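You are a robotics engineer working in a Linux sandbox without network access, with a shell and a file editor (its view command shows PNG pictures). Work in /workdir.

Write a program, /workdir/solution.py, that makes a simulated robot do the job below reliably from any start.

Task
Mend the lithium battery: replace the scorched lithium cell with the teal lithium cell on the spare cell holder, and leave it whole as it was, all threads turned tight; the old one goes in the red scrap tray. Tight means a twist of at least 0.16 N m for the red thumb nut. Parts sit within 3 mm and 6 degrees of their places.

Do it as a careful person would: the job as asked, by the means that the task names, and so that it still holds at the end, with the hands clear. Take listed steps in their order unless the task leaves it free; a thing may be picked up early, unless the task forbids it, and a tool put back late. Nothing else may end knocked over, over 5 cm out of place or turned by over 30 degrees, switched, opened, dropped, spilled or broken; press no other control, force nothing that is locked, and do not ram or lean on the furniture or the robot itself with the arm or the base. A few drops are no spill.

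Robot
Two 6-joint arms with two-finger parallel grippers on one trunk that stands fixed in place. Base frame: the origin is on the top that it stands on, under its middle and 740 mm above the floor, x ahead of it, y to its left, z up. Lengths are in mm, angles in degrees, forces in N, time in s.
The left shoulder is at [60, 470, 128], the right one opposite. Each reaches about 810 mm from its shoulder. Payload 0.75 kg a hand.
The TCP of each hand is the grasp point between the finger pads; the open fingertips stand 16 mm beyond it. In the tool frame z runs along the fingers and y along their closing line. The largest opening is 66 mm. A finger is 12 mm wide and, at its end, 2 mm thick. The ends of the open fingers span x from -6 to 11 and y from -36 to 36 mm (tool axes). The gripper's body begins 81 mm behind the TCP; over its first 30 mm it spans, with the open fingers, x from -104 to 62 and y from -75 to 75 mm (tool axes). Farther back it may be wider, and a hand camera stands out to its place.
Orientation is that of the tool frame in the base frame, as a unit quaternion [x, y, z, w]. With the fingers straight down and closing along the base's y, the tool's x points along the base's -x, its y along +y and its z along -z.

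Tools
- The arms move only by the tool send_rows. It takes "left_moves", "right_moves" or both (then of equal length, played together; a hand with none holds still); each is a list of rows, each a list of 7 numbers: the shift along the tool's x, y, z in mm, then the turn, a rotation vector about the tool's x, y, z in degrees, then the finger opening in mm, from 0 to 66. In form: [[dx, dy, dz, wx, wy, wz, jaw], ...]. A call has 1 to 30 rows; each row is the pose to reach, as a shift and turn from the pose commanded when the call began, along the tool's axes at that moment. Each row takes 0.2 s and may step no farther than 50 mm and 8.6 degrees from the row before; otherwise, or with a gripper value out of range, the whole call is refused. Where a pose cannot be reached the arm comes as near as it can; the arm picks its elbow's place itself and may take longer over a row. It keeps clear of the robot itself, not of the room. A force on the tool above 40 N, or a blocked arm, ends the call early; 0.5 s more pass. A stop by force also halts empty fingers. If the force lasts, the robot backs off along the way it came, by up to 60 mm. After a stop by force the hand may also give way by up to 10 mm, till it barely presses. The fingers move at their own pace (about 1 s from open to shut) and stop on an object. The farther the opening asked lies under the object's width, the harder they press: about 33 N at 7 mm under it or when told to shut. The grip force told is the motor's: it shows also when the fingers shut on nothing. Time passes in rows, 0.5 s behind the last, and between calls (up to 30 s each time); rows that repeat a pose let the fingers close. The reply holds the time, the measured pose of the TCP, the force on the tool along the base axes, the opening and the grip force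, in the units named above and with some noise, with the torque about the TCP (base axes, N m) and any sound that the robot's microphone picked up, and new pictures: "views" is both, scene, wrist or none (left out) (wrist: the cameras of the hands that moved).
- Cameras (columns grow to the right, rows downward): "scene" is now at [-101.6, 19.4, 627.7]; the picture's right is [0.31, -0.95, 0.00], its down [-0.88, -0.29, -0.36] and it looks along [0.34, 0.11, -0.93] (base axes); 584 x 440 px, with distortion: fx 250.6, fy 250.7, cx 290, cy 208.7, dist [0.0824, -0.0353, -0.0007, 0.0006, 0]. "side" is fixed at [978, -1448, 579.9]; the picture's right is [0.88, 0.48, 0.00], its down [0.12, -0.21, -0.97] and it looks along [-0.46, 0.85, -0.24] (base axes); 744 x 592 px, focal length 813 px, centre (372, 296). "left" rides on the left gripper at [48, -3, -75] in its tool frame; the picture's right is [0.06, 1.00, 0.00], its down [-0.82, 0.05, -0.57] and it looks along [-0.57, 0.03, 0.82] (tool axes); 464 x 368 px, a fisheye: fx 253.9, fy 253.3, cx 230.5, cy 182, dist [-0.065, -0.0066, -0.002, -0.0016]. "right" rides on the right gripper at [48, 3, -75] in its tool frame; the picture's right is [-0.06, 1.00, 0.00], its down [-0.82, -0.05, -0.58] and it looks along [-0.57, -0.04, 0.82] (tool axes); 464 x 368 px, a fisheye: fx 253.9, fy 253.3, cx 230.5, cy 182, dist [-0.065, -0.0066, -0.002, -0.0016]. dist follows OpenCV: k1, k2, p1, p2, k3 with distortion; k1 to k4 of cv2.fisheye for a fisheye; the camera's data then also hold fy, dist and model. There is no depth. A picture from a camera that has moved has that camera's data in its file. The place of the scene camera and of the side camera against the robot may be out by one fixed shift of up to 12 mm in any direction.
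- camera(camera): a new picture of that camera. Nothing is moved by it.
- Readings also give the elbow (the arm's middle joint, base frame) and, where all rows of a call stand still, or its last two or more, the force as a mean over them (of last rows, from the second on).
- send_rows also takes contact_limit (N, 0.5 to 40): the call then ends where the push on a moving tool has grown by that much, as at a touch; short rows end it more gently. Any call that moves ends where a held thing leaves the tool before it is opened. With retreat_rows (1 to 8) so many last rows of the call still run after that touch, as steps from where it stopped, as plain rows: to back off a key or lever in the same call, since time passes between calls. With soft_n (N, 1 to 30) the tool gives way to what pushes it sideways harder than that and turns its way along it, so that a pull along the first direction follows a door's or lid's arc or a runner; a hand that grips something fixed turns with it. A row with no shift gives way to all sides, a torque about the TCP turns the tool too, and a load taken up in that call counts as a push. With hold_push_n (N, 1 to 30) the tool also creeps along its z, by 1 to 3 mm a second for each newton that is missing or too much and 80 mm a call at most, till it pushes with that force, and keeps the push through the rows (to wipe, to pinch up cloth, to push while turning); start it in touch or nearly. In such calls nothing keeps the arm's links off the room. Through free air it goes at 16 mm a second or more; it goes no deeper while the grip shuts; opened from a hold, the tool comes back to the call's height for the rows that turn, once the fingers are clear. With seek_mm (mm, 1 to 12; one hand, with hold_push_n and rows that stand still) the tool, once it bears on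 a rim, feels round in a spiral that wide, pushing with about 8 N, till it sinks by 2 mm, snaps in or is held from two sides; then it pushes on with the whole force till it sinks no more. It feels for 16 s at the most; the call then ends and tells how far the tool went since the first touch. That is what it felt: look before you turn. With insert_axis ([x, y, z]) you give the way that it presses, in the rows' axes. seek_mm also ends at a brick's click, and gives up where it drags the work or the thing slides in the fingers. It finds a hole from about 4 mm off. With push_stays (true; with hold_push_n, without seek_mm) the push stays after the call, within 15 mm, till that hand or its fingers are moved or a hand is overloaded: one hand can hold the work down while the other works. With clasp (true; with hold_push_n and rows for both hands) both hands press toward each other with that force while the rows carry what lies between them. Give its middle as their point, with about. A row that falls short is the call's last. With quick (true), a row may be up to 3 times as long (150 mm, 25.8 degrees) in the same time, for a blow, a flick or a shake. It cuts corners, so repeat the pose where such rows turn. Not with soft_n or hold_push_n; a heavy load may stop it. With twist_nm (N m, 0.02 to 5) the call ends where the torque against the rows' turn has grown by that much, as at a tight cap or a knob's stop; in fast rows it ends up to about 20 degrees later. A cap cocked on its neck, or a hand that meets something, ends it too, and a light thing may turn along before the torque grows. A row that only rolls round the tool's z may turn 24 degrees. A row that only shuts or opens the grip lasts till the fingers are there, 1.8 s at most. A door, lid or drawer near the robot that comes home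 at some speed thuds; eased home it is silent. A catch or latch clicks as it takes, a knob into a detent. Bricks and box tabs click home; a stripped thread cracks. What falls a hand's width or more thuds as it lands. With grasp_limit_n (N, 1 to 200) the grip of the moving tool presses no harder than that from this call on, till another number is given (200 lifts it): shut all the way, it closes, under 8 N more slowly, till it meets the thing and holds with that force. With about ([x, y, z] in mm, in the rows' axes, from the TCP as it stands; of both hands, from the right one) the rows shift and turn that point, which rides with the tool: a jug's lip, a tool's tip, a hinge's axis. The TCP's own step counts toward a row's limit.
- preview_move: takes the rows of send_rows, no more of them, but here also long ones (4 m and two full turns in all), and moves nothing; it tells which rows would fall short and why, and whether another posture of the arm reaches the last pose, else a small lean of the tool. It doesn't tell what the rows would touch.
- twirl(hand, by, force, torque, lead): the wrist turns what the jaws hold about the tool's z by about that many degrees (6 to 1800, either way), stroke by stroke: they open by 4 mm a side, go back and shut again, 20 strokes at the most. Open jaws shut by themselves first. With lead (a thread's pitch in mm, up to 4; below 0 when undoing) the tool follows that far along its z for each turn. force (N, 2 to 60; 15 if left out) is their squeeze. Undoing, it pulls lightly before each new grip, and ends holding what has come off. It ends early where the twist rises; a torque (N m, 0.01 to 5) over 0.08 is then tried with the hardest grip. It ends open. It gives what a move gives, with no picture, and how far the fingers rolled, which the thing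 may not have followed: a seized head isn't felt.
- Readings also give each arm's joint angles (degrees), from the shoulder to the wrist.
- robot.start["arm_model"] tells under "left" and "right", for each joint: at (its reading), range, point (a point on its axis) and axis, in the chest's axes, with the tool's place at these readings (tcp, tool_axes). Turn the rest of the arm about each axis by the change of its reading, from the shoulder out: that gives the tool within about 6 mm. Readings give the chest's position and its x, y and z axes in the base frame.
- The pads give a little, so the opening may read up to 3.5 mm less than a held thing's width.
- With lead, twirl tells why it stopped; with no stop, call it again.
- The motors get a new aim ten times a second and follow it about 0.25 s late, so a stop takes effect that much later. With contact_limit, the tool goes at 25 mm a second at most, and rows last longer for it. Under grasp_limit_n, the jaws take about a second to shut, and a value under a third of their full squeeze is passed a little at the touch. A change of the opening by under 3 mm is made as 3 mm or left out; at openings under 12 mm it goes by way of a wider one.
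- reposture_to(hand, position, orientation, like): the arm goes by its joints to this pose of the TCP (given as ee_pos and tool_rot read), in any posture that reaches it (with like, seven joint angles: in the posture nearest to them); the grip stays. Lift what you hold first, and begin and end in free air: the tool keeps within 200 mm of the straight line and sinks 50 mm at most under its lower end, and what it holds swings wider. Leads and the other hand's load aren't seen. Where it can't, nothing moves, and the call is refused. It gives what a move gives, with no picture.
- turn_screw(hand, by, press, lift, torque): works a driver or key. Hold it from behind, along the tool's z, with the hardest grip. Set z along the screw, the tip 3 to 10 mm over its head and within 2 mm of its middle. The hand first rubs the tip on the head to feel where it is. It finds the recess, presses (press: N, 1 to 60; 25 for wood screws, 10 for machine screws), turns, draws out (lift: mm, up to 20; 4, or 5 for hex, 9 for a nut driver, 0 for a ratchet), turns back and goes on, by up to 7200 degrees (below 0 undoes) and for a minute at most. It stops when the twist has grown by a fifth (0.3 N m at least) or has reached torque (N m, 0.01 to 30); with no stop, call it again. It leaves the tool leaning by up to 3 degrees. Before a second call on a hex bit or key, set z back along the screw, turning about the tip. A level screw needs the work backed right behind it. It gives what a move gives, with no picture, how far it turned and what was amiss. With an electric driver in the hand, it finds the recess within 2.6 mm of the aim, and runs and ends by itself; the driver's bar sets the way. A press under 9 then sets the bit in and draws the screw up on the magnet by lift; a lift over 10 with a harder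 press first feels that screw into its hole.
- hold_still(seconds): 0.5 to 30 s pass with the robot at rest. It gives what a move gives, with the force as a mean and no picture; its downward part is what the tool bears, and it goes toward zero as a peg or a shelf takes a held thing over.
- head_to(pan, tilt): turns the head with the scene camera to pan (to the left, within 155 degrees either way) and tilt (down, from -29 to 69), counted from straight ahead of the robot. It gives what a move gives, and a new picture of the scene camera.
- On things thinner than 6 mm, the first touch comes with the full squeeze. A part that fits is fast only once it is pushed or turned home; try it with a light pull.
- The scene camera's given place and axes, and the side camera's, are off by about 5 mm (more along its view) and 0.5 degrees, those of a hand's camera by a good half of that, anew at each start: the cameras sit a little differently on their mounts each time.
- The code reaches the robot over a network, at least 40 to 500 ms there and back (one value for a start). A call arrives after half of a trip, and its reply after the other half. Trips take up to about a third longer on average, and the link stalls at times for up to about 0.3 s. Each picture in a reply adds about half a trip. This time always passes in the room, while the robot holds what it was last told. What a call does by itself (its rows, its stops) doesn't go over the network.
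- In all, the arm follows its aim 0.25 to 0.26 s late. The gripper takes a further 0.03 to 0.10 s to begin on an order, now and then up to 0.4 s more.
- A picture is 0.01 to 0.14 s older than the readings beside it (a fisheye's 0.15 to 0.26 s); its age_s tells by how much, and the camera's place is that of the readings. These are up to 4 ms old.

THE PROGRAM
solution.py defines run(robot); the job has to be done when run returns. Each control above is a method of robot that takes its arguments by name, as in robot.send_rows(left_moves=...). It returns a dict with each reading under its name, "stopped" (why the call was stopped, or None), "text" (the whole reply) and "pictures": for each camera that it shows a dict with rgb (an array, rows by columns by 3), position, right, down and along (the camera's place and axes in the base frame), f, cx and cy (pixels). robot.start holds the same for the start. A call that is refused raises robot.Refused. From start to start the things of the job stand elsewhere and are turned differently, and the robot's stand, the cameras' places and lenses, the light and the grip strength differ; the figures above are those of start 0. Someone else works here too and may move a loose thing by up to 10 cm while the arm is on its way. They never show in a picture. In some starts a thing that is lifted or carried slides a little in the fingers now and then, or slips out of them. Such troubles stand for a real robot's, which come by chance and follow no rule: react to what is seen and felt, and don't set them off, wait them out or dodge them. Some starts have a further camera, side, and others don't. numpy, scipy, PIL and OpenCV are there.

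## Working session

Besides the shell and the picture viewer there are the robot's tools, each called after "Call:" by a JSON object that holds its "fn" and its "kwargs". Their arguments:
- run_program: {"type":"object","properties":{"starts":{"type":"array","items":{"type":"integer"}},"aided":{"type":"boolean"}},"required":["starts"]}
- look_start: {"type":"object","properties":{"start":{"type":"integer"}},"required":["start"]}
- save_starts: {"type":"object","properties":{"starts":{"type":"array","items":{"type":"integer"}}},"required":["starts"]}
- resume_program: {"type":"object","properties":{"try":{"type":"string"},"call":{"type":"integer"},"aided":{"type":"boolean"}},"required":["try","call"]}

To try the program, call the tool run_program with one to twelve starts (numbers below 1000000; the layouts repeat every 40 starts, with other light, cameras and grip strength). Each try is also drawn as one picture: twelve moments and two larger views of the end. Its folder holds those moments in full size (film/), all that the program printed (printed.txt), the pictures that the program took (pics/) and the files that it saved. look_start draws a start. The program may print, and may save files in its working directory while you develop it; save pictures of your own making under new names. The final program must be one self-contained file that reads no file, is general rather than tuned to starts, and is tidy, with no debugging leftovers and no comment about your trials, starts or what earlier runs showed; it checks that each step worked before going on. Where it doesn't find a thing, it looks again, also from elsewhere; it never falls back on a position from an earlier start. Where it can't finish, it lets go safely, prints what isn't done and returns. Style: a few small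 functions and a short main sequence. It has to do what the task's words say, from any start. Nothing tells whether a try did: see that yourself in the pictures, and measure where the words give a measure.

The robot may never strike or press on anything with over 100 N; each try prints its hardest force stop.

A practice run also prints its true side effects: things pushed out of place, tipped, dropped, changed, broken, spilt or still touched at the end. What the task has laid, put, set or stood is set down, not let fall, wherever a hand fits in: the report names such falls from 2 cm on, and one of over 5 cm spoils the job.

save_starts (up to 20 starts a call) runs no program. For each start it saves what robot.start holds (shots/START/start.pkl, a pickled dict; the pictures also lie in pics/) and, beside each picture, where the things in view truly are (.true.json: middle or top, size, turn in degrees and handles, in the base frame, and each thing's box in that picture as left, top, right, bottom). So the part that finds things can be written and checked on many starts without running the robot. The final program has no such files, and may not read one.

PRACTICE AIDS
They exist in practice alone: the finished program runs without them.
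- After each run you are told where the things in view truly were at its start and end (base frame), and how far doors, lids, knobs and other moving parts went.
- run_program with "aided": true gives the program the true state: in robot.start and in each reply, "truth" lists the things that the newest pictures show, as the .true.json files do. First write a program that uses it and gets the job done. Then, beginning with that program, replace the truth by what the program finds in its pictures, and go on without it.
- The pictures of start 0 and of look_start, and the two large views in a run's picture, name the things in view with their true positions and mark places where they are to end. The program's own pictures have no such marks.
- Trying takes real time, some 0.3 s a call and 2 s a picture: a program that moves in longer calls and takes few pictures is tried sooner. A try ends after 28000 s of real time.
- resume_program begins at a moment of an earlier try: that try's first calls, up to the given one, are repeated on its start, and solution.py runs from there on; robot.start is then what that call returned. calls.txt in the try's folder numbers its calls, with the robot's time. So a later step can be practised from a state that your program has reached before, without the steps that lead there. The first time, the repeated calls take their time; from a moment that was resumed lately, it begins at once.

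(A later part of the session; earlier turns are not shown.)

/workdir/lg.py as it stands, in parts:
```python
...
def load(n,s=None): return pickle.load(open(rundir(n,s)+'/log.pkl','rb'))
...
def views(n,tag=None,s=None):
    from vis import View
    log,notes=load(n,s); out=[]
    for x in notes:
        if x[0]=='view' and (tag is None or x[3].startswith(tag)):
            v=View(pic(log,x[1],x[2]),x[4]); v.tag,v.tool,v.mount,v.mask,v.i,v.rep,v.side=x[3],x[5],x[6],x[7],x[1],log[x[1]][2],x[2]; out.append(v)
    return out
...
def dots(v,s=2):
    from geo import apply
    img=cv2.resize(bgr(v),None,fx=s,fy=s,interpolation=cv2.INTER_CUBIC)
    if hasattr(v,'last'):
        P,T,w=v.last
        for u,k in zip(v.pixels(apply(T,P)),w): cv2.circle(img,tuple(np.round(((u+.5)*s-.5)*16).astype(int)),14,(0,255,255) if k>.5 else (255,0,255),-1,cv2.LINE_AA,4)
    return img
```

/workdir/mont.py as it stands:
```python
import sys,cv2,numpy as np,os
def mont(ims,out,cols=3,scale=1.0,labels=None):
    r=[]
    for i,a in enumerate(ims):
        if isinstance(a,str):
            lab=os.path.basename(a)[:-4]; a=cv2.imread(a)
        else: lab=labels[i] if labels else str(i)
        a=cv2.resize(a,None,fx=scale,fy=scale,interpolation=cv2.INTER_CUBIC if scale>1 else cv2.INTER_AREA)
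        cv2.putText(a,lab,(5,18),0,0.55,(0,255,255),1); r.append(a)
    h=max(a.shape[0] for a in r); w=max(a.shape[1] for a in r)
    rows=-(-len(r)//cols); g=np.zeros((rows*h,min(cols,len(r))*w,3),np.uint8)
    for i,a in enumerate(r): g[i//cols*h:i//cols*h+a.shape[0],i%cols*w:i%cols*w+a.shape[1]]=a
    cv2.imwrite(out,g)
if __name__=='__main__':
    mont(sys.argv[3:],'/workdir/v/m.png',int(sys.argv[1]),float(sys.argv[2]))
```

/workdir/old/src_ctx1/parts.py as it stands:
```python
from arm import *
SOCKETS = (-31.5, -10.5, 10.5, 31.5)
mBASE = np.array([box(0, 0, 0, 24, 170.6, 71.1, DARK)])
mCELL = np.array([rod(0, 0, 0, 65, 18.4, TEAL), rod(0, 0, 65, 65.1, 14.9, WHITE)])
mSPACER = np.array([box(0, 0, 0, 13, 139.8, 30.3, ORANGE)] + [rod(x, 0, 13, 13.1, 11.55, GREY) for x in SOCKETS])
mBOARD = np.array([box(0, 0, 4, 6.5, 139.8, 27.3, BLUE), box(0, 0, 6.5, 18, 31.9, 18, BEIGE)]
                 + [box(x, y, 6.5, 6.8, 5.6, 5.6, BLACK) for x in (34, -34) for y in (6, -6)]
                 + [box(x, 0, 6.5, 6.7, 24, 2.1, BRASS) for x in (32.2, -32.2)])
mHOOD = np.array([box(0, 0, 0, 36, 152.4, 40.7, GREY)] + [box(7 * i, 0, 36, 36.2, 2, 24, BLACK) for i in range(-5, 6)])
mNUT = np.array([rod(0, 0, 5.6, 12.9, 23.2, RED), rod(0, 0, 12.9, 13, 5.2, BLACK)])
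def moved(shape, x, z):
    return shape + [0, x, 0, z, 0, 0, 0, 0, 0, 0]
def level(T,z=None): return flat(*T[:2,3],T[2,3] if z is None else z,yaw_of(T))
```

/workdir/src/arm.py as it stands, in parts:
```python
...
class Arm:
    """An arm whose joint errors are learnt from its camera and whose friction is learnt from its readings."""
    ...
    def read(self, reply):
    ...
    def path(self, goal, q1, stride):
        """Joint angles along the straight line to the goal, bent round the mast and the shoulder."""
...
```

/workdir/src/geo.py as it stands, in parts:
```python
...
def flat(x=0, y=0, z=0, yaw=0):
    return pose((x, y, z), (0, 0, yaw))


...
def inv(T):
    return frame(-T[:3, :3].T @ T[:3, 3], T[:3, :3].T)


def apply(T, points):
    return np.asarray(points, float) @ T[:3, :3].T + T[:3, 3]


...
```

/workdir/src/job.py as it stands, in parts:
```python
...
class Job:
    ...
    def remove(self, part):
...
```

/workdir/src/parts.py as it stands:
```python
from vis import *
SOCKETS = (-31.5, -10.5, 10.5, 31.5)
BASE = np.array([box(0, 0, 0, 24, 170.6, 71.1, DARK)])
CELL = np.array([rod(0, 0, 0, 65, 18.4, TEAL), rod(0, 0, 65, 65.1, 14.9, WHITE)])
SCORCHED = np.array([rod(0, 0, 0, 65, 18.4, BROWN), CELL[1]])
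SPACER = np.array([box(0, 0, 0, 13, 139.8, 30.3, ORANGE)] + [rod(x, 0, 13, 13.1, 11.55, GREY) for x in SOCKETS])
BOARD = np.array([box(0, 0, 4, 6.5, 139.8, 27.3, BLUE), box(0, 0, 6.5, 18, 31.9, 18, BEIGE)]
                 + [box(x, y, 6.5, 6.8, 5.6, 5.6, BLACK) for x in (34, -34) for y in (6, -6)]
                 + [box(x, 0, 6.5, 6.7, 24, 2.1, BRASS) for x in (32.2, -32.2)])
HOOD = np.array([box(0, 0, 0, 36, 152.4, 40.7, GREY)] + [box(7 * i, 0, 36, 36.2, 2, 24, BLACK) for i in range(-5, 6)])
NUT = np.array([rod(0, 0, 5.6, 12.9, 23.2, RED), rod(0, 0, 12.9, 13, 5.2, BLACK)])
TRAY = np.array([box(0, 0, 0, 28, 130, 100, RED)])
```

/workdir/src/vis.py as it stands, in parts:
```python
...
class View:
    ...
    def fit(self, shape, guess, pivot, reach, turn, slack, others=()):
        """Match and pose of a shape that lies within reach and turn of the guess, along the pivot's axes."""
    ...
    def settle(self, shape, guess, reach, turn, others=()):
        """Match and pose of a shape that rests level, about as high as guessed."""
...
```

Call:
{"fn": "run_program", "kwargs": {"starts": [76,62], "aided": true}}

```text
start 76: the program ran to its end; ended at 518 s after 210 calls; force stops 0; side effects: bp old is still touched; picture: runs/016_start76/film.png
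truly, at the start (base frame, mm): battery base middle [200.0, -38.0, 52.0], turned -69.0 degrees; teal lithium cell middle [189.0, -8.0, 41.0], turned -69.0 degrees; teal lithium cell middle [197.0, -28.0, 41.0], turned -69.0 degrees; teal lithium cell middle [212.0, -288.0, 33.0], turned 92.0 degrees; teal lithium cell middle [212.0, -67.0, 41.0], turned -69.0 degrees; grey battery hood middle [200.0, -38.0, 78.0], turned -69.0 degrees; red thumb nut middle [179.0, 18.0, 102.0], turned -69.0 degrees; red thumb nut middle [222.0, -94.0, 102.0], turned -69.0 degrees; scorched lithium cell middle [204.0, -48.0, 41.0], turned -69.0 degrees; red scrap tray top [251.0, 167.0, 4.0], turned -86.0 degrees; battery leaflet middle [460.0, -123.0, 133.0], turned -84.0 degrees; red scrap tray middle [251.0, 167.0, 14.0], turned -86.0 degrees; spare cell holder middle [261.0, -262.0, 11.0], turned -92.0 degrees; yellow polishing cloth middle [423.0, 310.0, 18.0], its own corners [[497.0, 290.0, 1.0], [512.0, 374.0, 7.0], [339.0, 287.0, 1.0], [414.0, 184.0, 1.0]], 29% lying open
truly, at the end (base frame, mm): battery base middle [200.0, -37.0, 52.0], turned -69.0 degrees; teal lithium cell middle [188.0, -8.0, 41.0], turned -69.0 degrees; teal lithium cell middle [196.0, -27.0, 41.0], turned -69.0 degrees; teal lithium cell middle [212.0, -288.0, 33.0], turned 92.0 degrees; teal lithium cell middle [211.0, -67.0, 41.0], turned -69.0 degrees; orange cell spacer middle [271.0, -368.0, 7.0], turned -160.0 degrees; blue contact board middle [142.0, -155.0, 9.0], turned -80.0 degrees; grey battery hood middle [24.0, -214.0, 18.0], turned -80.0 degrees; red thumb nut middle [98.0, 233.0, 7.0], turned -166.0 degrees; red thumb nut middle [94.0, -238.0, 7.0], turned -154.0 degrees; scorched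 lithium cell middle [237.0, 195.0, 170.0], turned -57.0 degrees; red scrap tray top [251.0, 167.0, 4.0], turned -86.0 degrees; red scrap tray middle [251.0, 167.0, 14.0], turned -86.0 degrees; yellow polishing cloth middle [423.0, 310.0, 18.0], its own corners [[497.0, 290.0, 1.0], [512.0, 374.0, 7.0], [339.0, 287.0, 1.0], [414.0, 184.0, 1.0]], 29% lying open; spare cell holder middle [261.0, -262.0, 11.0], turned -92.0 degrees; battery leaflet middle [460.0, -123.0, 133.0], turned -84.0 degrees
 hold nut [ -0.7  -0.2 -17.6  -0.   -0.4  -0.1] 0.77 22.7
   sight nut 8 nut [ 0.4  0.8 -0.6  0. ] 0.91
== 3 remove ['hood'] call 113 t=336
   sight hood 25 battery [-0.6 -0.6 -0.1 -0.3] 0.95
   sight hood 5 battery [ 0.1 -0.3 -0.1  0.1] 0.99
   hold hood [  0.1  -0.2 -31.   -0.1  -0.1  -0. ] 0.97 41.0
   spot hood [  28 -212    0] 100 32.0
   hold hood [  0.2  -0.2 -31.   -0.1  -0.2  -0. ] 0.93 41.0
   sight hood 8 hood [ 1.5  0.7  0.5 -0. ] 0.96
== 4 remove ['board'] call 137 t=381
   sight board 25 battery [-0.1 -0.   0.5  0. ] 0.94
   sight board 5 battery [-0.  -0.  -0.4 -0.1] 0.91
   hold board [ -1.2  -0.3 -23.6  -0.4   0.6  -0. ] 0.86 16.8
   spot board [ 148 -152    0] 100 34.3628
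   hold board [ -1.   -0.2 -23.9  -0.4   0.4  -0.2] 0.86 16.8
   sight board 8 board [ 0.   0.2  0.5 -0.1] 0.93
== 5 remove ['spacer'] call 159 t=422
   sight spacer 25 battery [ 0.   0.1 -0.1  0. ] 1.00
   sight spacer 5 battery [ 0.   0.1 -0.5  0. ] 1.00
   hold spacer [ -0.6  -0.1 -19.9   0.5  -0.2  -0.1] 0.96 29.1
   spot spacer [ 280 -368    0] 20 37.562798
   hold spacer [ -0.5  -0.1 -19.9   0.7  -0.3  -0.1] 0.95 29.1
   sight spacer 8 spacer [ 0.4  1.2  0.1 -0. ] 0.99
== 6 pick_out [] call 185 t=469
   sight battery 25 battery [ 0.5 -0.1  0.2 -0. ] 0.57
greens [ 1.3 -0.3  1.2  1.1]
== 7 scrap [] call 188 t=476
search tray 0.89 [264. 176.   0.] 
   sight scorched cell 25 battery [-0.8 -1.   0.7  1.6] 0.81
   sight scorched cell 5 battery [ 0.4 -0.1 -0.7  0.1] 0.82
   hold scorched cell [  1.9   0.6 -54.5   0.5   0.3   0. ] 0.74 16.6
   sight tray 30 tray [-4.6 -2.2  0.6  1. ] 0.85
EC)
    ~~~~^^^^^
  File "solution.py", line 994, in run
    step(*arguments)
    ~~~~^^^^^^^^^^^^
  File "solution.py", line 973, in scrap
    self.set_down(arm, poses[self.best(arm, [T @ inv(arm.hold) for T in poses])])
    ~~~~~~~~~~~~~^^^^^^^^^^^^^^^^^^^^^^^^^^^^^^^^^^^^^^^^^^^^^^^^^^^^^^^^^^^^^^^^
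  File "solution.py", line 844, in set_down
    arm.travel(T @ inv(arm.hold))
    ~~~~~~~~~~^^^^^^^^^^^^^^^^^^^
  File "solution.py", line 568, in travel
    self.move(self.within_reach(raised(goal, max(height - goal[2, 3], 0))), 10)
    ~~~~~~~~~^^^^^^^^^^^^^^^^^^^^^^^^^^^^^^^^^^^^^^^^^^^^^^^^^^^^^^^^^^^^^^^^^^
  File "solution.py", line 558, in move
    self.step(goal, stride)
    ~~~~~~~~~^^^^^^^^^^^^^^
  File "solution.py", line 506, in step
    raise Trouble('the %s arm cannot reach %s' % (self.side, goal[:3, 3].round()))
<run_path>.Trouble: the left arm cannot reach [255. 148. 184.]

start 62: the program ran to its end; ended at 489 s after 205 calls; force stops 0; side effects: bp old is still touched; picture: runs/016_start62/film.png
truly, at the start (base frame, mm): battery base middle [262.0, 71.0, 52.0], turned -74.0 degrees; teal lithium cell middle [253.0, 101.0, 41.0], turned -74.0 degrees; teal lithium cell middle [259.0, 81.0, 41.0], turned -74.0 degrees; teal lithium cell middle [271.0, -123.0, 37.0], turned -78.0 degrees; teal lithium cell middle [271.0, 41.0, 41.0], turned -74.0 degrees; grey battery hood middle [262.0, 71.0, 78.0], turned -74.0 degrees; red thumb nut middle [245.0, 129.0, 102.0], turned -74.0 degrees; red thumb nut middle [278.0, 13.0, 102.0], turned -74.0 degrees; scorched lithium cell middle [265.0, 61.0, 41.0], turned -74.0 degrees; red scrap tray top [273.0, 291.0, 4.0], turned -97.0 degrees; yellow polishing cloth middle [423.0, 410.0, 18.0], its own corners [[497.0, 390.0, 1.0], [512.0, 474.0, 7.0], [339.0, 387.0, 1.0], [414.0, 284.0, 1.0]], 29% lying open; red scrap tray middle [273.0, 291.0, 14.0], turned -97.0 degrees; spare cell holder middle [271.0, -123.0, 11.0], turned -78.0 degrees
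truly, at the end (base frame, mm): battery base middle [254.0, 79.0, 52.0], turned -71.0 degrees; teal lithium cell middle [244.0, 109.0, 41.0], turned -71.0 degrees; teal lithium cell middle [251.0, 89.0, 41.0], turned -71.0 degrees; teal lithium cell middle [271.0, -123.0, 37.0], turned -78.0 degrees; teal lithium cell middle [265.0, 49.0, 41.0], turned -71.0 degrees; orange cell spacer middle [275.0, 532.0, 7.0], turned 18.0 degrees; blue contact board middle [144.0, 71.0, 9.0], turned -82.0 degrees; grey battery hood middle [30.0, 231.0, 18.0], turned -102.0 degrees; red thumb nut middle [137.0, 253.0, 7.0], turned 175.0 degrees; red thumb nut middle [100.0, 193.0, 7.0], turned 174.0 degrees; scorched lithium cell middle [251.0, 289.0, 172.0], turned -39.0 degrees; red scrap tray top [273.0, 291.0, 4.0], turned -97.0 degrees; red scrap tray middle [273.0, 291.0, 14.0], turned -97.0 degrees; yellow polishing cloth middle [423.0, 410.0, 18.0], its own corners [[497.0, 390.0, 1.0], [512.0, 474.0, 7.0], [339.0, 387.0, 1.0], [414.0, 284.0, 1.0]], 29% lying open; battery leaflet middle [440.0, -16.0, 133.0], turned -91.0 degrees; spare cell holder middle [271.0, -123.0, 11.0], turned -78.0 degrees
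-70.0 t0
   stroke -318 z 96.7 m 0.74 w 22.6 None -0.03678872176766629 [279.0, 20.0] 98.0 y119.0 t0 [259.0, 77.0] 0.0 y-71.0 t0
   stroke -319 z 97.5 m 0.76 w 23.1 None -0.07321539327616546 [277.0, 21.0] 99.0 y79.0 t0 [257.0, 78.0] 0.0 y-71.0 t0
   stroke -318 z 98.1 m 0.78 w 22.6 None -0.03969891021641127 [275.0, 22.0] 100.0 y38.0 t0 [256.0, 78.0] 0.0 y-72.0 t0
   hold nut [ -0.5   0.2 -18.   -0.   -0.4  -0.4] 0.54 22.3
   spot nut [112 196   0] 280 39.975197
   hold nut [ -1.4   0.1 -16.8  -0.1   0.7  -0.4] 0.87 22.3
   sight nut 8 nut [ 1.1 -1.3 -0.3  0. ] 0.98
== 3 remove ['hood'] call 122 t=332
   sight hood 25 battery [-7.4  1.4  0.5 -1.9] 0.85
   sight hood 5 battery [-0.8 -0.   0.3  0.2] 0.94
   hold hood [ -0.5   0.1 -31.2  -0.2   0.3   0. ] 0.96 40.9
   spot hood [ 40 232   0] 260 36.787598
   hold hood [ -0.5   0.1 -31.2  -0.1   0.3   0. ] 0.97 40.9
   sight hood 8 hood [ 0.9 -0.3  1.8  0.1] 0.93
== 4 remove ['board'] call 143 t=372
   sight board 25 battery [ 1.2 -0.3 -0.3 -0.2] 0.71
   sight board 5 battery [-0.1  0.1 -0.2  0. ] 0.65
   hold board [ -0.4   0.2 -23.4   0.2   0.4  -0. ] 0.77 16.8
   spot board [160  76   0] 280 34.3628
   hold board [ -0.6   0.1 -22.9   0.1   0.7   0. ] 0.84 16.8
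   sight board 8 board [ 1.  -0.3  0.8  0.3] 0.87
== 5 remove ['spacer'] call 164 t=410
   sight spacer 25 battery [-1.4 -0.2 -0.2 -0.1] 0.98
   sight spacer 5 battery [ 0.1 -0.2 -0.5  0.1] 0.99
   hold spacer [ -0.8   0.1 -20.1  -0.   -0.3  -0. ] 0.96 29.1
   spot spacer [280 544   0] 20 36.0
   hold spacer [ -0.6   0.1 -20.4  -0.   -0.3  -0. ] 0.93 29.1
   sight spacer 8 spacer [-0.6 -0.5 -1.2  0.2] 0.97
== 6 pick_out [] call 186 t=450
   sight battery 25 battery [0.2 0.7 0.5 0.2] 0.56
greens [ 1.2 -0.4  1.1  1.1]
== 7 scrap [] call 189 t=458
search tray 0.79 [284. 288.   0.] 
   sight scorched cell 25 battery [ 0.3  0.1  0.5 -0.2] 0.85
   sight scorched cell 5 battery [ 0.1 -0.5 -0.9 -0. ] 0.85
   hold scorched cell [  2.4   0.5 -55.9   0.2  -0.6   0. ] 0.61 16.6
   sight tray 30 tray [ 9.1  4.4 -0.   4. ] 0.37
Traceback (most recent call last):
  File "solution.py", line 1053, in run
    _run(REC)
    ~~~~^^^^^
  File "solution.py", line 994, in run
    step(*arguments)
    ~~~~^^^^^^^^^^^^
  File "solution.py", line 971, in scrap
    self.sight(arm, self.tray, 30)
    ~~~~~~~~~~^^^^^^^^^^^^^^^^^^^^
  File "solution.py", line 707, in sight
    raise Trouble('the %s is not where it was' % thing.name)
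<run_path>.Trouble: the tray is not where it was
```

```bash
cd /workdir && head -60 runs/016_start62/printed.txt | cut -c1-170; head -40 runs/016_start76/printed.txt | cut -c1-170; cat > show.py <<'EOF'
import sys
from lg import *
from vis import *
from parts import *
n,s=int(sys.argv[1]),int(sys.argv[2]); tags=sys.argv[3].split(','); sel=eval('np.s_[%s]'%sys.argv[4]) if len(sys.argv)>4 else np.s_[:]
cols=int(sys.argv[5]) if len(sys.argv)>5 else 4; sc=float(sys.argv[6]) if len(sys.argv)>6 else 1
log,notes=load(n,s); V=[v for v in views(n,None,s) if any(v.tag.startswith(t) for t in tags)][sel]; ims=[]
for v in V:
    for x in notes:
        if x[1]==v.i and x[0]=='fit': v.settle(x[2],x[4],0,0,x[7])
        if x[1]==v.i and x[0]=='hold': v.fit(x[2],x[4],v.tool,0,0,[1]*6,x[5])
    ims.append(dots(v,2))
import os
if os.path.exists('v/m.png'): os.remove('v/m.png')
mont(ims,'v/m.png',cols,sc/2,['%d %s'%(v.i,v.tag) for v in V])
EOF
python3 show.py 16 62 "stroke,sight tray,sight battery,hold scor,sight scor" 5:
```

```text
== 0 prepare [] call 0 t=0
search battery 0.85 [268.  76.   0.] 
mount left [ 3.5  2.3 -2.8 -0.1  0.3 -0.4] 1.00
   cal [-0.2 30.8  2.1  6.2 -0.4  2.2] 0.93
   cal [-0.5 -0.5  0.6  0.1 -0.1  0.1] 0.89
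   cal [-0.9  1.1 -0.   0.5  0.4  0. ] 0.90
   cal [-0.6  0.6 -0.2  0.2  0.3  0.1] 0.93
   cal [-0.3 -0.5 -0.5 -0.2  0.2 -0. ] 0.94
left [ -0.2   0.4  -0.4  -6.   -1.1  -0.8  -0.    0.    0.1   0.    0.   -0.1  -0.4  -0.1  -2.5 -11.4   2.7] 0.5484888744767631
mount right [-1.8 -2.6  6.3  0.  -0.3  0.1] 0.97
   cal [-11.7  11.5  -3.6  -1.    1.9  -4.3] 0.88
   cal [-0.9  0.6  0.3 -0.2  0.1  0. ] 0.83
   cal [-1.  -1.6  0.1 -0.7  0.4 -0.1] 0.88
   cal [ 2.1 -0.4  0.8 -0.6 -0.6  0. ] 0.87
   cal [ 2.2 -1.5 -1.5 -0.5 -0.6 -0.1] 0.91
right [-1.6  0.9 -1.9  2.3 -0.2 -2.7  0.   0.  -0.3 -0.1 -0.  -0.2  0.4 -0.3 -5.5  7.6 -2.2] 1.0662994014317717
search tray 0.79 [284. 288.   0.] 
search spare cell 0.59 [ 288. -132.    0.] 
== 1 remove ['nut'] call 29 t=103
   sight nut 25 battery [5.7 7.8 0.3 2.2] 0.88
   sight nut 5 battery [ 0.1 -0.7 -0.4 -0. ] 0.90
   stroke -319 z 95.5 m 0.86 w 22.6 None -0.06307232929864101 [245.0, 129.0] 96.0 y-74.0 t0 [262.0, 71.0] 0.0 y-74.0 t0
   stroke -318 z 95.7 m 0.83 w 22.9 None -0.07233972242724725 [244.0, 129.0] 96.0 y-126.0 t0 [262.0, 72.0] 0.0 y-73.0 t0
   stroke -318 z 96.0 m 0.81 w 22.6 None -0.05952997317560695 [243.0, 130.0] 97.0 y-168.0 t0 [261.0, 73.0] 0.0 y-72.0 t0
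   stroke -318 z 96.5 m 0.77 w 22.9 None -0.09384724732078097 [241.0, 131.0] 98.0 y145.0 t0 [261.0, 74.0] 0.0 y-71.0 t0
   stroke -319 z 97.4 m 0.80 w 22.6 None -0.07843545844770501 [241.0, 132.0] 98.0 y103.0 t0 [261.0, 75.0] 0.0 y-71.0 t0
   stroke -319 z 98.2 m 0.79 w 22.6 None -0.11657773306423205 [241.0, 132.0] 99.0 y59.0 t0 [261.0, 75.0] 0.0 y-70.0 t0
   stroke -319 z 99.0 m 0.79 w 22.9 None -0.012615611426785689 [241.0, 132.0] 100.0 y19.0 t0 [261.0, 76.0] 0.0 y-70.0 t0
   hold nut [ -1.    0.1 -17.8  -0.1  -0.8  -0.2] 0.63 22.8
   spot nut [148 256   0] 300 39.1504
   hold nut [ -1.3   0.1 -17.3  -0.1   0.2  -0.2] 0.90 22.8
   sight nut 8 nut [ 0.6  0.7 -0.3  0. ] 0.93
== 2 remove ['nut'] call 70 t=209
   sight nut 25 battery [-0.5  6.4 -0.4  5.1] 0.91
   sight nut 5 battery [ 0.1  0.5  0.1 -0.2] 0.88
   stroke -319 z 95.2 m 0.82 w 22.9 None -0.07290200907294032 [284.0, 21.0] 96.0 y-69.0 t0 [262.0, 77.0] 0.0 y-69.0 t0
   stroke -319 z 95.2 m 0.84 w 22.6 None -0.02741241409236905 [283.0, 21.0] 96.0 y-110.0 t0 [262.0, 77.0] 0.0 y-70.0 t0
   stroke -319 z 95.5 m 0.82 w 22.9 None -0.08014035281765575 [283.0, 20.0] 97.0 y-155.0 t0 [262.0, 77.0] 0.0 y-70.0 t0
   stroke -319 z 96.0 m 0.77 w 22.8 None -0.09050361660551241 [281.0, 20.0] 98.0 y164.0 t0 [261.0, 77.0] 0.0 y-70.0 t0
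   stroke -318 z 96.7 m 0.74 w 22.6 None -0.03678872176766629 [279.0, 20.0] 98.0 y119.0 t0 [259.0, 77.0] 0.0 y-71.0 t0
   stroke -319 z 97.5 m 0.76 w 23.1 None -0.07321539327616546 [277.0, 21.0] 99.0 y79.0 t0 [257.0, 78.0] 0.0 y-71.0 t0
   stroke -318 z 98.1 m 0.78 w 22.6 None -0.03969891021641127 [275.0, 22.0] 100.0 y38.0 t0 [256.0, 78.0] 0.0 y-72.0 t0
   hold nut [ -0.5   0.2 -18.   -0.   -0.4  -0.4] 0.54 22.3
   spot nut [112 196   0] 280 39.975197
   hold nut [ -1.4   0.1 -16.8  -0.1   0.7  -0.4] 0.87 22.3
   sight nut 8 nut [ 1.1 -1.3 -0.3  0. ] 0.98
== 3 remove ['hood'] call 122 t=332
   sight hood 25 battery [-7.4  1.4  0.5 -1.9] 0.85
   sight hood 5 battery [-0.8 -0.   0.3  0.2] 0.94
   hold hood [ -0.5   0.1 -31.2  -0.2   0.3   0. ] 0.96 40.9
   spot hood [ 40 232   0] 260 36.787598
   hold hood [ -0.5   0.1 -31.2  -0.1   0.3   0. ] 0.97 40.9
   sight hood 8 hood [ 0.9 -0.3  1.8  0.1] 0.93
== 4 remove ['board'] call 143 t=372
   sight board 25 battery [ 1.2 -0.3 -0.3 -0.2] 0.71
   sight board 5 battery [-0.1  0.1 -0.2  0. ] 0.65
   hold board [ -0.4   0.2 -23.4   0.2   0.4  -0. ] 0.77 16.8
   spot board [160  76   0] 280 34.3628
   hold board [ -0.6   0.1 -22.9   0.1   0.7   0. ] 0.84 16.8
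   sight board 8 board [ 1.  -0.3  0.8  0.3] 0.87
== 0 prepare [] call 0 t=0
search battery 0.84 [204. -32.   0.] 
mount right [ 1.2  0.5 -0.1 -0.4  0.1 -0.3] 1.00
   cal [-17.1   9.2  -1.8   1.6   2.   -0.7] 0.91
   cal [-0.7 -0.2 -0.4 -0.1  0.1 -0.1] 0.95
   cal [ 0.3 -0.  -0.2 -0.3 -0.1  0.1] 0.92
   cal [ 1.2 -0.4 -0.3 -0.  -0.4  0.1] 0.96
   cal [ 1.2  0.  -0.5 -0.1 -0.4 -0.1] 0.90
right [ 0.1  0.1 -0.5 -0.1 -1.5 -0.6  0.   0.   0.1  0.   0.   0.1 -0.2 -0.1 -4.9 -0.8  0. ] 0.3979967642028518
mount left [-0.7  0.8 -2.2 -0.1 -0.   0.2] 0.99
   cal [-4.   3.7 -4.4 -1.8  0.   0.2] 0.94
   cal [-0.  -0.2 -0.1  0.1 -0.1  0. ] 0.92
   cal [-2.7 -0.4  0.1 -0.2  0.9  0. ] 0.95
   cal [-0.3  1.2 -0.4  0.3  0.1  0. ] 0.82
   cal [-0.5  0.9 -0.4 -0.2  0.1 -0. ] 0.91
left [ 1.6 -0.6  0.1  1.8  0.8  0.1 -0.   0.   0.   0.1  0.  -0.1 -0.2  0.  -0.6  0.8  1.4] 0.48538364612285056
search tray 0.86 [256. 176.   0.] 
search spare cell 0.81 [ 212. -284.    0.] 
== 1 remove ['nut'] call 29 t=107
   sight nut 25 battery [0.9 0.4 0.5 0.1] 0.88
   sight nut 5 battery [ 0.1 -0.4 -0.6  0. ] 0.91
   stroke -319 z 95.5 m 0.90 w 22.6 None -0.06860842214375598 [179.0, 18.0] 96.0 y-69.0 t0 [200.0, -38.0] 0.0 y-69.0 t0
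   stroke -319 z 95.8 m 0.88 w 23.0 None -0.07052917908688097 [179.0, 18.0] 96.0 y-111.0 t0 [200.0, -38.0] 0.0 y-69.0 t0
   stroke -319 z 96.4 m 0.90 w 22.9 None -0.11939001987825908 [179.0, 18.0] 97.0 y-152.0 t0 [200.0, -38.0] 0.0 y-69.0 t0
   stroke -319 z 96.9 m 0.88 w 22.6 None -0.049509619574580374 [179.0, 18.0] 98.0 y166.0 t0 [200.0, -38.0] 0.0 y-69.0 t0
   stroke -319 z 97.5 m 0.88 w 23.0 None -0.05738925117296842 [179.0, 18.0] 98.0 y126.0 t0 [200.0, -38.0] 0.0 y-69.0 t0
   stroke -318 z 98.0 m 0.82 w 22.6 None -0.07909006138330077 [179.0, 19.0] 99.0 y85.0 t0 [200.0, -37.0] 0.0 y-69.0 t0
   stroke -319 z 98.7 m 0.85 w 23.0 None -0.07753152245030982 [178.0, 19.0] 100.0 y39.0 t0 [200.0, -37.0] 0.0 y-69.0 t0
   hold nut [  0.1   0.3 -18.   -0.1  -0.2  -0.3] 0.65 22.7
   spot nut [100 232   0] 280 73.575195
   hold nut [ -0.8   0.3 -16.6   0.1   1.8  -0.3] 0.94 22.7
   sight nut 8 nut [-0.6 -1.2 -0.6  0. ] 0.99
== 2 remove ['nut'] call 70 t=219
   sight nut 25 battery [-0.4  2.5  0.8 -1.7] 0.86
   sight nut 5 battery [-0.2  0.1 -0.4  0. ] 0.86
   stroke -320 z 96.2 m 0.82 w 22.4 None -0.053535145422771026 [221.0, -93.0] 96.0 y-69.0 t0 [200.0, -37.0] 0.0 y-69.0 t0
   stroke -319 z 96.4 m 0.78 w 23.0 None -0.07924492481375557 [221.0, -93.0] 96.0 y-118.0 t0 [200.0, -37.0] 0.0 y-69.0 t0
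   stroke -319 z 96.9 m 0.77 w 22.7 None -0.09177665169431555 [221.0, -93.0] 97.0 y-159.0 t0 [200.0, -37.0] 0.0 y-69.0 t0
   stroke -318 z 97.4 m 0.81 w 22.6 None -0.06724004481442312 [221.0, -93.0] 98.0 y158.0 t0 [200.0, -37.0] 0.0 y-69.0 t0
   stroke -318 z 98.0 m 0.80 w 23.0 None -0.10572298841413828 [221.0, -93.0] 98.0 y118.0 t0 [200.0, -37.0] 0.0 y-69.0 t0
```

View /workdir/v/m.png

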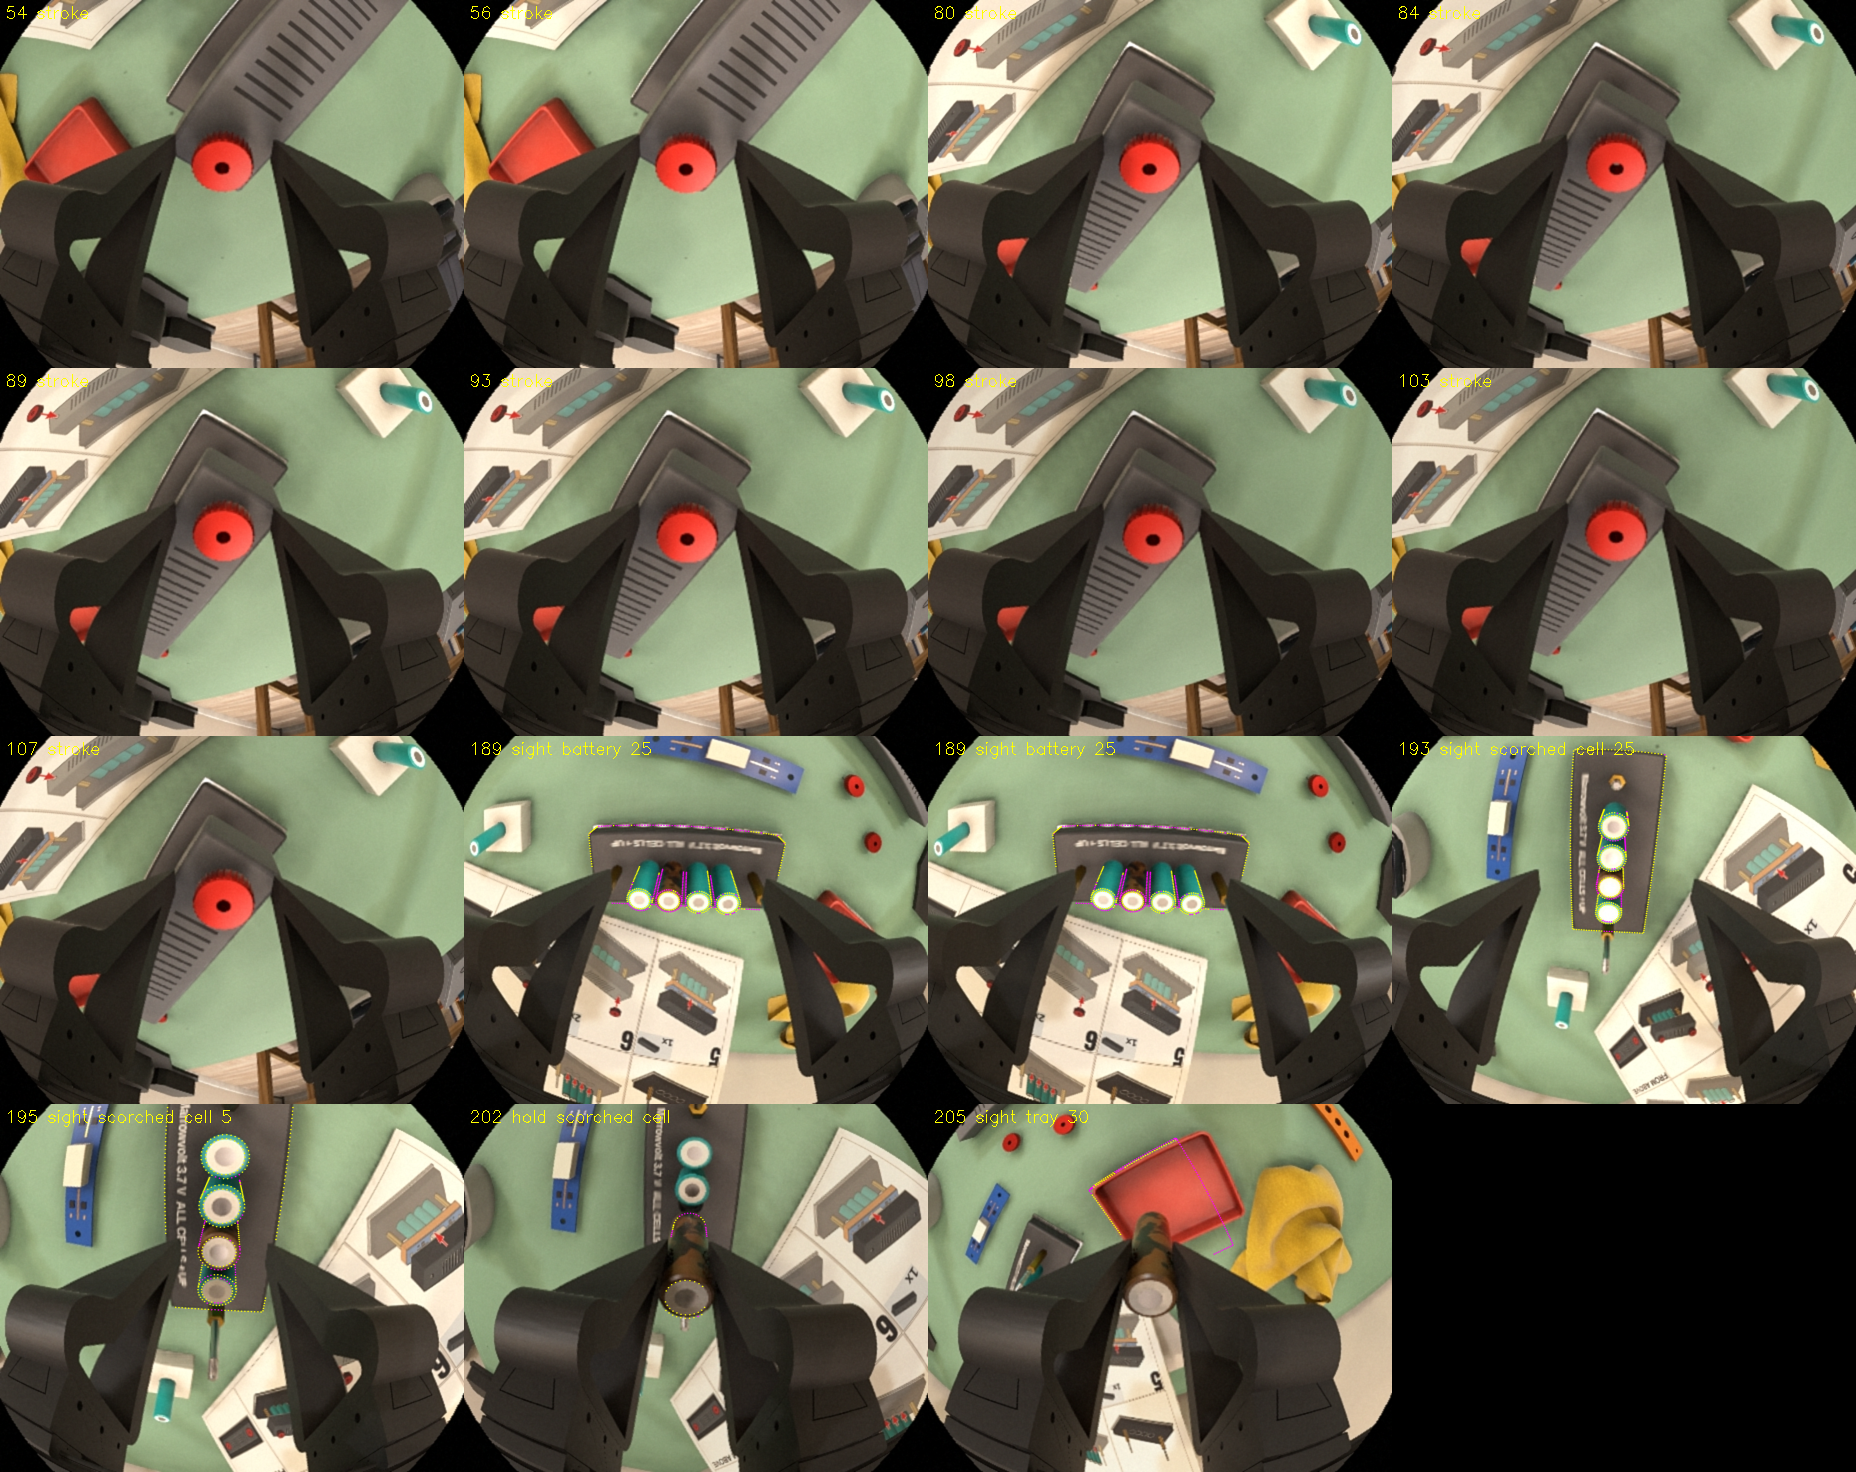

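```bash
cd /workdir && cat > t11.py <<'EOF'
from lg import *
from arm import *
import types
def getarm(n,s,index,side):
    log,notes=load(n,s)
    d=[d for d in (pickle.loads(x[2]) for x in notes if x[0]=='state') if d['index']==index][0]
    a=Arm.__new__(Arm); a.__dict__.update([x for x in d['arms'] if x['side']==side][0]); return a,log,notes,d
if __name__=='__main__':
  for s,side,lo,hi in ((62,'left',70,112),(76,'right',70,100)):
    a,log,notes,d=getarm(16,s,2,side); V={v.i:v for v in views(16,'stroke',s)}
    N=None
    for i in range(lo,hi):
        a.read(log[i][2]); line='%d %-28s T %s tilt %s q %s w %.0f'%(i,str({k:v for k,v in log[i][1].items() if 'moves' not in k}),a.T[:3,3],np.degrees(a.T[:2,2]),a.q,a.width)
        if i in V:
            m,N=V[i].settle(NUT,flat(*a.T[:2,3],a.T[2,3]-18.5),4,0); line+=' nut %s in tool %s'%(N[:3,3],apply(inv(a.T),apply(N,(0,0,9))))
        print(line)
EOF
python3 t11.py
```

```text
70 {'views': 'wrist'}           T [149.23 254.8   48.07] tilt [ 0.4  -0.69] q [-67.36 -12.51 140.89   5.85  52.11  -7.14] w 41
71 {}                           T [147.92 252.99 148.95] tilt [ 0.25 -1.03] q [-67.61 -22.61 128.04   6.14  74.81  -7.  ] w 41
72 {}                           T [228.57 374.74 329.89] tilt [ 0.   -0.32] q [-28.97 -27.95  96.87   6.27 112.22  -7.74] w 41
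73 {'pan': 0, 'tilt': 66}       T [228.48 374.73 330.2 ] tilt [ 0.02 -0.33] q [-28.98 -27.95  96.81   6.28 112.27  -7.75] w 41
74 {}                           T [292.73  46.87 145.71] tilt [-0.12  0.4 ] q [-61.02  25.68  69.22   5.88  86.69  11.73] w 66
75 {'views': 'wrist'}           T [292.63  46.87 145.61] tilt [-0.11  0.37] q [-61.03  25.64  69.29   5.88  86.61  11.73] w 66
76 {}                           T [301.08  31.41 145.68] tilt [-0.19  0.27] q [-60.99  29.66  62.66   6.    89.18   7.19] w 41
77 {'views': 'wrist'}           T [301.18  31.41 145.98] tilt [-0.19  0.27] q [-60.98  29.66  62.6    6.    89.23   7.19] w 41
78 {}                           T [302.39  30.73 128.61] tilt [ 0.32 -0.16] q [-60.99  29.71  65.84   5.76  85.32   6.57] w 41
79 {}                           T [301.58  30.47 113.06] tilt [-0.15  0.07] q [-60.97  30.43  67.61   6.06  83.25   6.64] w 41
80 {'views': 'wrist'}           T [301.58  30.56 113.08] tilt [-0.11  0.15] q [-60.98  30.41  67.65   5.98  83.2  159.57] w 41 nut [300.95  31.48  94.55] in tool [-1.04 -0.29  9.53]
81 {}                           T [301.56  30.87 112.18] tilt [-0.1   0.03] q [-60.94  30.29  68.03   6.02  82.83 159.66] w 41
82 {}                           T [301.19  31.26 113.68] tilt [-0.15  0.23] q [-60.98  30.28  67.75   5.97  83.32 159.67] w 41
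83 {'grasp_limit_n': 20}        T [301.09  31.18 114.54] tilt [-0.24  0.2 ] q [ -60.95   30.28   67.58    6.09   83.5  -159.81] w 23
84 {'views': 'wrist'}           T [301.58  30.25 114.6 ] tilt [0. 0.] q [-61.01  30.28  67.58   5.95  83.22 159.38] w 41 nut [300.26  30.28  95.67] in tool [-1.04  0.82  9.94]
85 {}                           T [300.79  31.24 113.39] tilt [-0.14  0.25] q [-61.03  30.26  67.84   5.95  83.26 159.44] w 41
86 {}                           T [300.79  30.62 114.6 ] tilt [-0.08  0.14] q [-61.06  30.24  67.64   5.95  83.35 159.37] w 41
87 {}                           T [300.59  31.03 113.39] tilt [-0.14  0.27] q [-61.06  30.29  67.79   5.95  83.29 159.38] w 41
88 {'grasp_limit_n': 20}        T [300.69  30.83 113.9 ] tilt [-0.08  0.2 ] q [ -61.06   30.27   67.73    5.96   83.29 -159.73] w 23
89 {'views': 'wrist'}           T [300.7   30.51 113.92] tilt [-0.02  0.17] q [-61.1   30.27  67.72   5.89  83.25 159.28] w 41 nut [299.78  30.89  95.56] in tool [-0.93  0.31  9.36]
90 {}                           T [300.29  31.11 112.42] tilt [-0.04  0.2 ] q [-61.11  30.19  68.14   5.89  82.94 159.29] w 41
91 {}                           T [299.99  30.89 112.83] tilt [-0.03  0.22] q [-61.16  30.2   68.05   5.87  83.03 159.21] w 41
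92 {'grasp_limit_n': 20}        T [299.3   31.43 113.23] tilt [-0.33  0.33] q [ -61.11   30.2    67.98    6.11   83.34 -159.88] w 23
93 {'views': 'wrist'}           T [300.19  29.9  114.49] tilt [-0.06  0.01] q [-61.14  30.22  67.69   6.    83.19 159.44] w 41 nut [298.55  30.87  96.1 ] in tool [-1.87  0.31  9.39]
94 {}                           T [299.19  31.08 112.21] tilt [-0.09  0.23] q [-61.21  30.13  68.29   5.92  82.9  159.42] w 41
95 {}                           T [298.99  31.07 112.01] tilt [-0.08  0.21] q [-61.23  30.09  68.39   5.92  82.82 159.08] w 41
96 {}                           T [297.83  31.24 114.01] tilt [-0.17  0.46] q [-61.36  30.08  68.03   5.88  83.45 159.12] w 41
97 {'grasp_limit_n': 20}        T [296.74  31.55 115.23] tilt [-0.43  0.62] q [ -61.38   30.08   67.8     6.07   83.95 -159.52] w 23
98 {'views': 'wrist'}           T [298.13  30.32 115.82] tilt [-0.06  0.2 ] q [-61.36  30.01  67.79   5.91  83.47 158.94] w 41 nut [295.76  30.92  97.38] in tool [-2.17  1.07  9.44]
99 {}                           T [296.22  30.59 112.47] tilt [-0.26  0.37] q [-61.5   30.06  68.36   6.01  83.11 158.64] w 41
100 {}                           T [295.22  31.35 112.41] tilt [-0.17  0.27] q [-61.58  29.71  68.96   5.97  82.73 158.62] w 41
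101 {}                           T [295.83  30.35 115.32] tilt [-0.06  0.05] q [-61.57  29.68  68.44   5.98  83.03 158.6 ] w 41
102 {'grasp_limit_n': 20}        T [294.75  31.45 115.89] tilt [-0.21  0.34] q [ -61.61   29.6    68.48    6.01   83.4  -159.76] w 23
103 {'views': 'wrist'}           T [294.65  31.24 115.99] tilt [-0.22  0.26] q [-61.62  29.56  68.51   6.02  83.33 159.39] w 41 nut [293.69  31.31  97.6 ] in tool [-0.72  0.58  9.4 ]
104 {}                           T [293.04  31.98 114.02] tilt [-0.16  0.18] q [-61.75  29.24  69.44   6.01  82.63 159.41] w 41
105 {}                           T [293.45  31.08 116.73] tilt [-0.06 -0.03] q [-61.75  29.19  68.99   6.02  82.9  159.39] w 41
106 {'grasp_limit_n': 20}        T [293.08  32.37 117.16] tilt [-0.1   0.33] q [ -61.77   29.16   68.97    5.91   83.29 -159.76] w 23
107 {'views': 'wrist'}           T [293.55  31.36 117.19] tilt [ 0.09 -0.03] q [-61.78  29.08  69.09   5.88  82.84 159.06] w 41 nut [292.27  31.81  98.7 ] in tool [-1.28  0.49  9.48]
108 {}                           T [292.09  32.23 118.07] tilt [-0.1   0.36] q [-61.89  29.06  68.95   5.87  83.42 158.94] w 41
109 {}                           T [292.07  31.94 116.45] tilt [-0.1   0.23] q [-61.88  29.08  69.23   5.93  83.01 158.89] w 41
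110 {'grasp_limit_n': 20}        T [291.99  33.25 117.06] tilt [-0.13  0.41] q [ -61.83   28.95   69.34    5.91   83.21 -159.61] w 23
111 {'grasp_limit_n': 200}       T [291.98  33.15 116.96] tilt [-0.13  0.42] q [ -61.84   28.98   69.31    5.9    83.23 -159.98] w 22
70 {'views': 'wrist'}           T [ 225.29 -375.63  333.92] tilt [0.45 1.28] q [ 28.69 -28.65  96.79   1.12 112.82   9.39] w 66
71 {}                           T [ 225.29 -375.63  333.92] tilt [0.45 1.28] q [ 28.69 -28.65  96.79   1.12 112.82   9.39] w 66
72 {}                           T [ 225.29 -375.63  333.92] tilt [0.45 1.28] q [ 28.69 -28.65  96.79   1.12 112.82   9.39] w 66
73 {'pan': 0, 'tilt': 66}       T [ 225.29 -375.63  333.92] tilt [0.45 1.28] q [ 28.69 -28.65  96.79   1.12 112.82   9.39] w 66
74 {}                           T [ 239.28 -153.57  171.52] tilt [ 0.06 -0.51] q [ 60.55   1.93  98.94  -0.19  81.55 -38.79] w 66
75 {}                           T [ 242.08 -117.04  148.61] tilt [ 0.33 -0.5 ] q [ 62.89   8.9   94.36  -0.42  79.04 -49.09] w 66
76 {'views': 'wrist'}           T [ 241.98 -116.94  148.71] tilt [ 0.33 -0.48] q [ 62.91   8.9   94.35  -0.42  79.05 -49.08] w 66
77 {}                           T [227.14 -91.07 145.42] tilt [ 0.09 -0.29] q [ 66.22  12.15  90.48  -0.09  79.62 -44.14] w 41
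78 {'views': 'wrist'}           T [227.24 -90.88 145.63] tilt [ 0.11 -0.25] q [ 66.21  12.15  90.43  -0.09  79.62 -44.14] w 41
79 {}                           T [227.87 -88.17 129.73] tilt [ 0.18 -0.02] q [ 66.27  13.21  92.05  -0.06  76.7  -44.08] w 41
80 {}                           T [226.77 -88.98 129.48] tilt [-0.2  -0.28] q [ 66.25  13.25  92.03   0.18  77.07 -44.2 ] w 41
81 {}                           T [227.22 -88.79 114.98] tilt [-0.09 -0.03] q [ 66.2   13.91  93.97   0.18  74.2  -44.37] w 41
82 {'views': 'wrist'}           T [227.52 -88.89 114.68] tilt [ 0.02 -0.02] q [ 66.21  13.89  94.05   0.14  74.02 159.92] w 41 nut [227.03 -90.07  96.2 ] in tool [-1.2  -0.43  9.48]
83 {}                           T [227.42 -88.99 114.68] tilt [ 0.01 -0.04] q [ 66.22  13.88  94.07   0.14  74.03 159.92] w 41
84 {}                           T [227.32 -89.09 114.68] tilt [ 0.01 -0.03] q [ 66.22  13.85  94.11   0.14  74.   159.93] w 41
85 {}                           T [227.21 -89.29 114.58] tilt [ 0.03 -0.07] q [ 66.24  13.84  94.15   0.1   74.01 159.94] w 41
86 {'grasp_limit_n': 20}        T [226.92 -90.59 114.93] tilt [-0.1  -0.41] q [  66.22   13.81   94.12    0.05   74.43 -159.77] w 22
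87 {'views': 'wrist'}           T [226.72 -90.49 115.14] tilt [-0.14 -0.38] q [ 66.22  13.79  94.11   0.13  74.45 159.44] w 41 nut [226.85 -90.22  96.72] in tool [0.34 0.14 9.42]
88 {'grasp_limit_n': 20}        T [227.02 -90.59 115.45] tilt [-0.03 -0.35] q [  66.22   13.74   94.12    0.01   74.42 -159.38] w 23
89 {'views': 'wrist'}           T [226.82 -90.8  115.83] tilt [-0.11 -0.43] q [ 66.22  13.73  94.06   0.09  74.59 159.31] w 41 nut [227.12 -90.54  97.34] in tool [0.34 0.3  9.49]
90 {'grasp_limit_n': 20}        T [227.02 -90.9  116.14] tilt [-0.14 -0.36] q [  66.16   13.68   94.07    0.11   74.58 -159.32] w 23
91 {'views': 'wrist'}           T [227.32 -90.79 116.05] tilt [-0.01 -0.36] q [ 66.18  13.69  94.07   0.02  74.52 159.34] w 41 nut [227.15 -90.9   97.68] in tool [-0.05 -0.17  9.36]
92 {'grasp_limit_n': 20}        T [227.22 -90.7  116.35] tilt [-0.08 -0.28] q [  66.15   13.65   94.07    0.09   74.51 -159.09] w 23
93 {'views': 'wrist'}           T [227.32 -90.8  116.35] tilt [-0.08 -0.33] q [ 66.15  13.67  94.04   0.09  74.57 159.  ] w 41 nut [227.15 -90.99  98.26] in tool [-0.15 -0.15  9.09]
94 {'grasp_limit_n': 20}        T [227.01 -90.7  116.76] tilt [ 0.   -0.28] q [  66.22   13.6    94.07    0.01   74.54 -159.  ] w 23
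95 {'views': 'wrist'}           T [226.81 -90.6  116.45] tilt [-0.06 -0.28] q [ 66.22  13.63  94.08   0.1   74.52 159.17] w 41 nut [227.03 -91.08  98.71] in tool [-0.44  0.24  8.75]
96 {'grasp_limit_n': 20}        T [227.02 -90.8  116.76] tilt [-0.08 -0.24] q [  66.17   13.58   94.09    0.1    74.53 -159.65] w 23
97 {'views': 'wrist'}           T [226.82 -90.69 116.35] tilt [-0.06 -0.27] q [ 66.21  13.61  94.13   0.1   74.47 159.67] w 40 nut [226.92 -91.34  99.02] in tool [-0.6   0.14  8.34]
98 {}                           T [226.61 -91.41 117.72] tilt [-0.18 -0.57] q [ 66.2   13.61  93.86   0.09  75.07 159.66] w 40
99 {}                           T [226.51 -91.5  118.02] tilt [-0.2  -0.61] q [ 66.21  13.6   93.82   0.1   75.17 159.67] w 40
```

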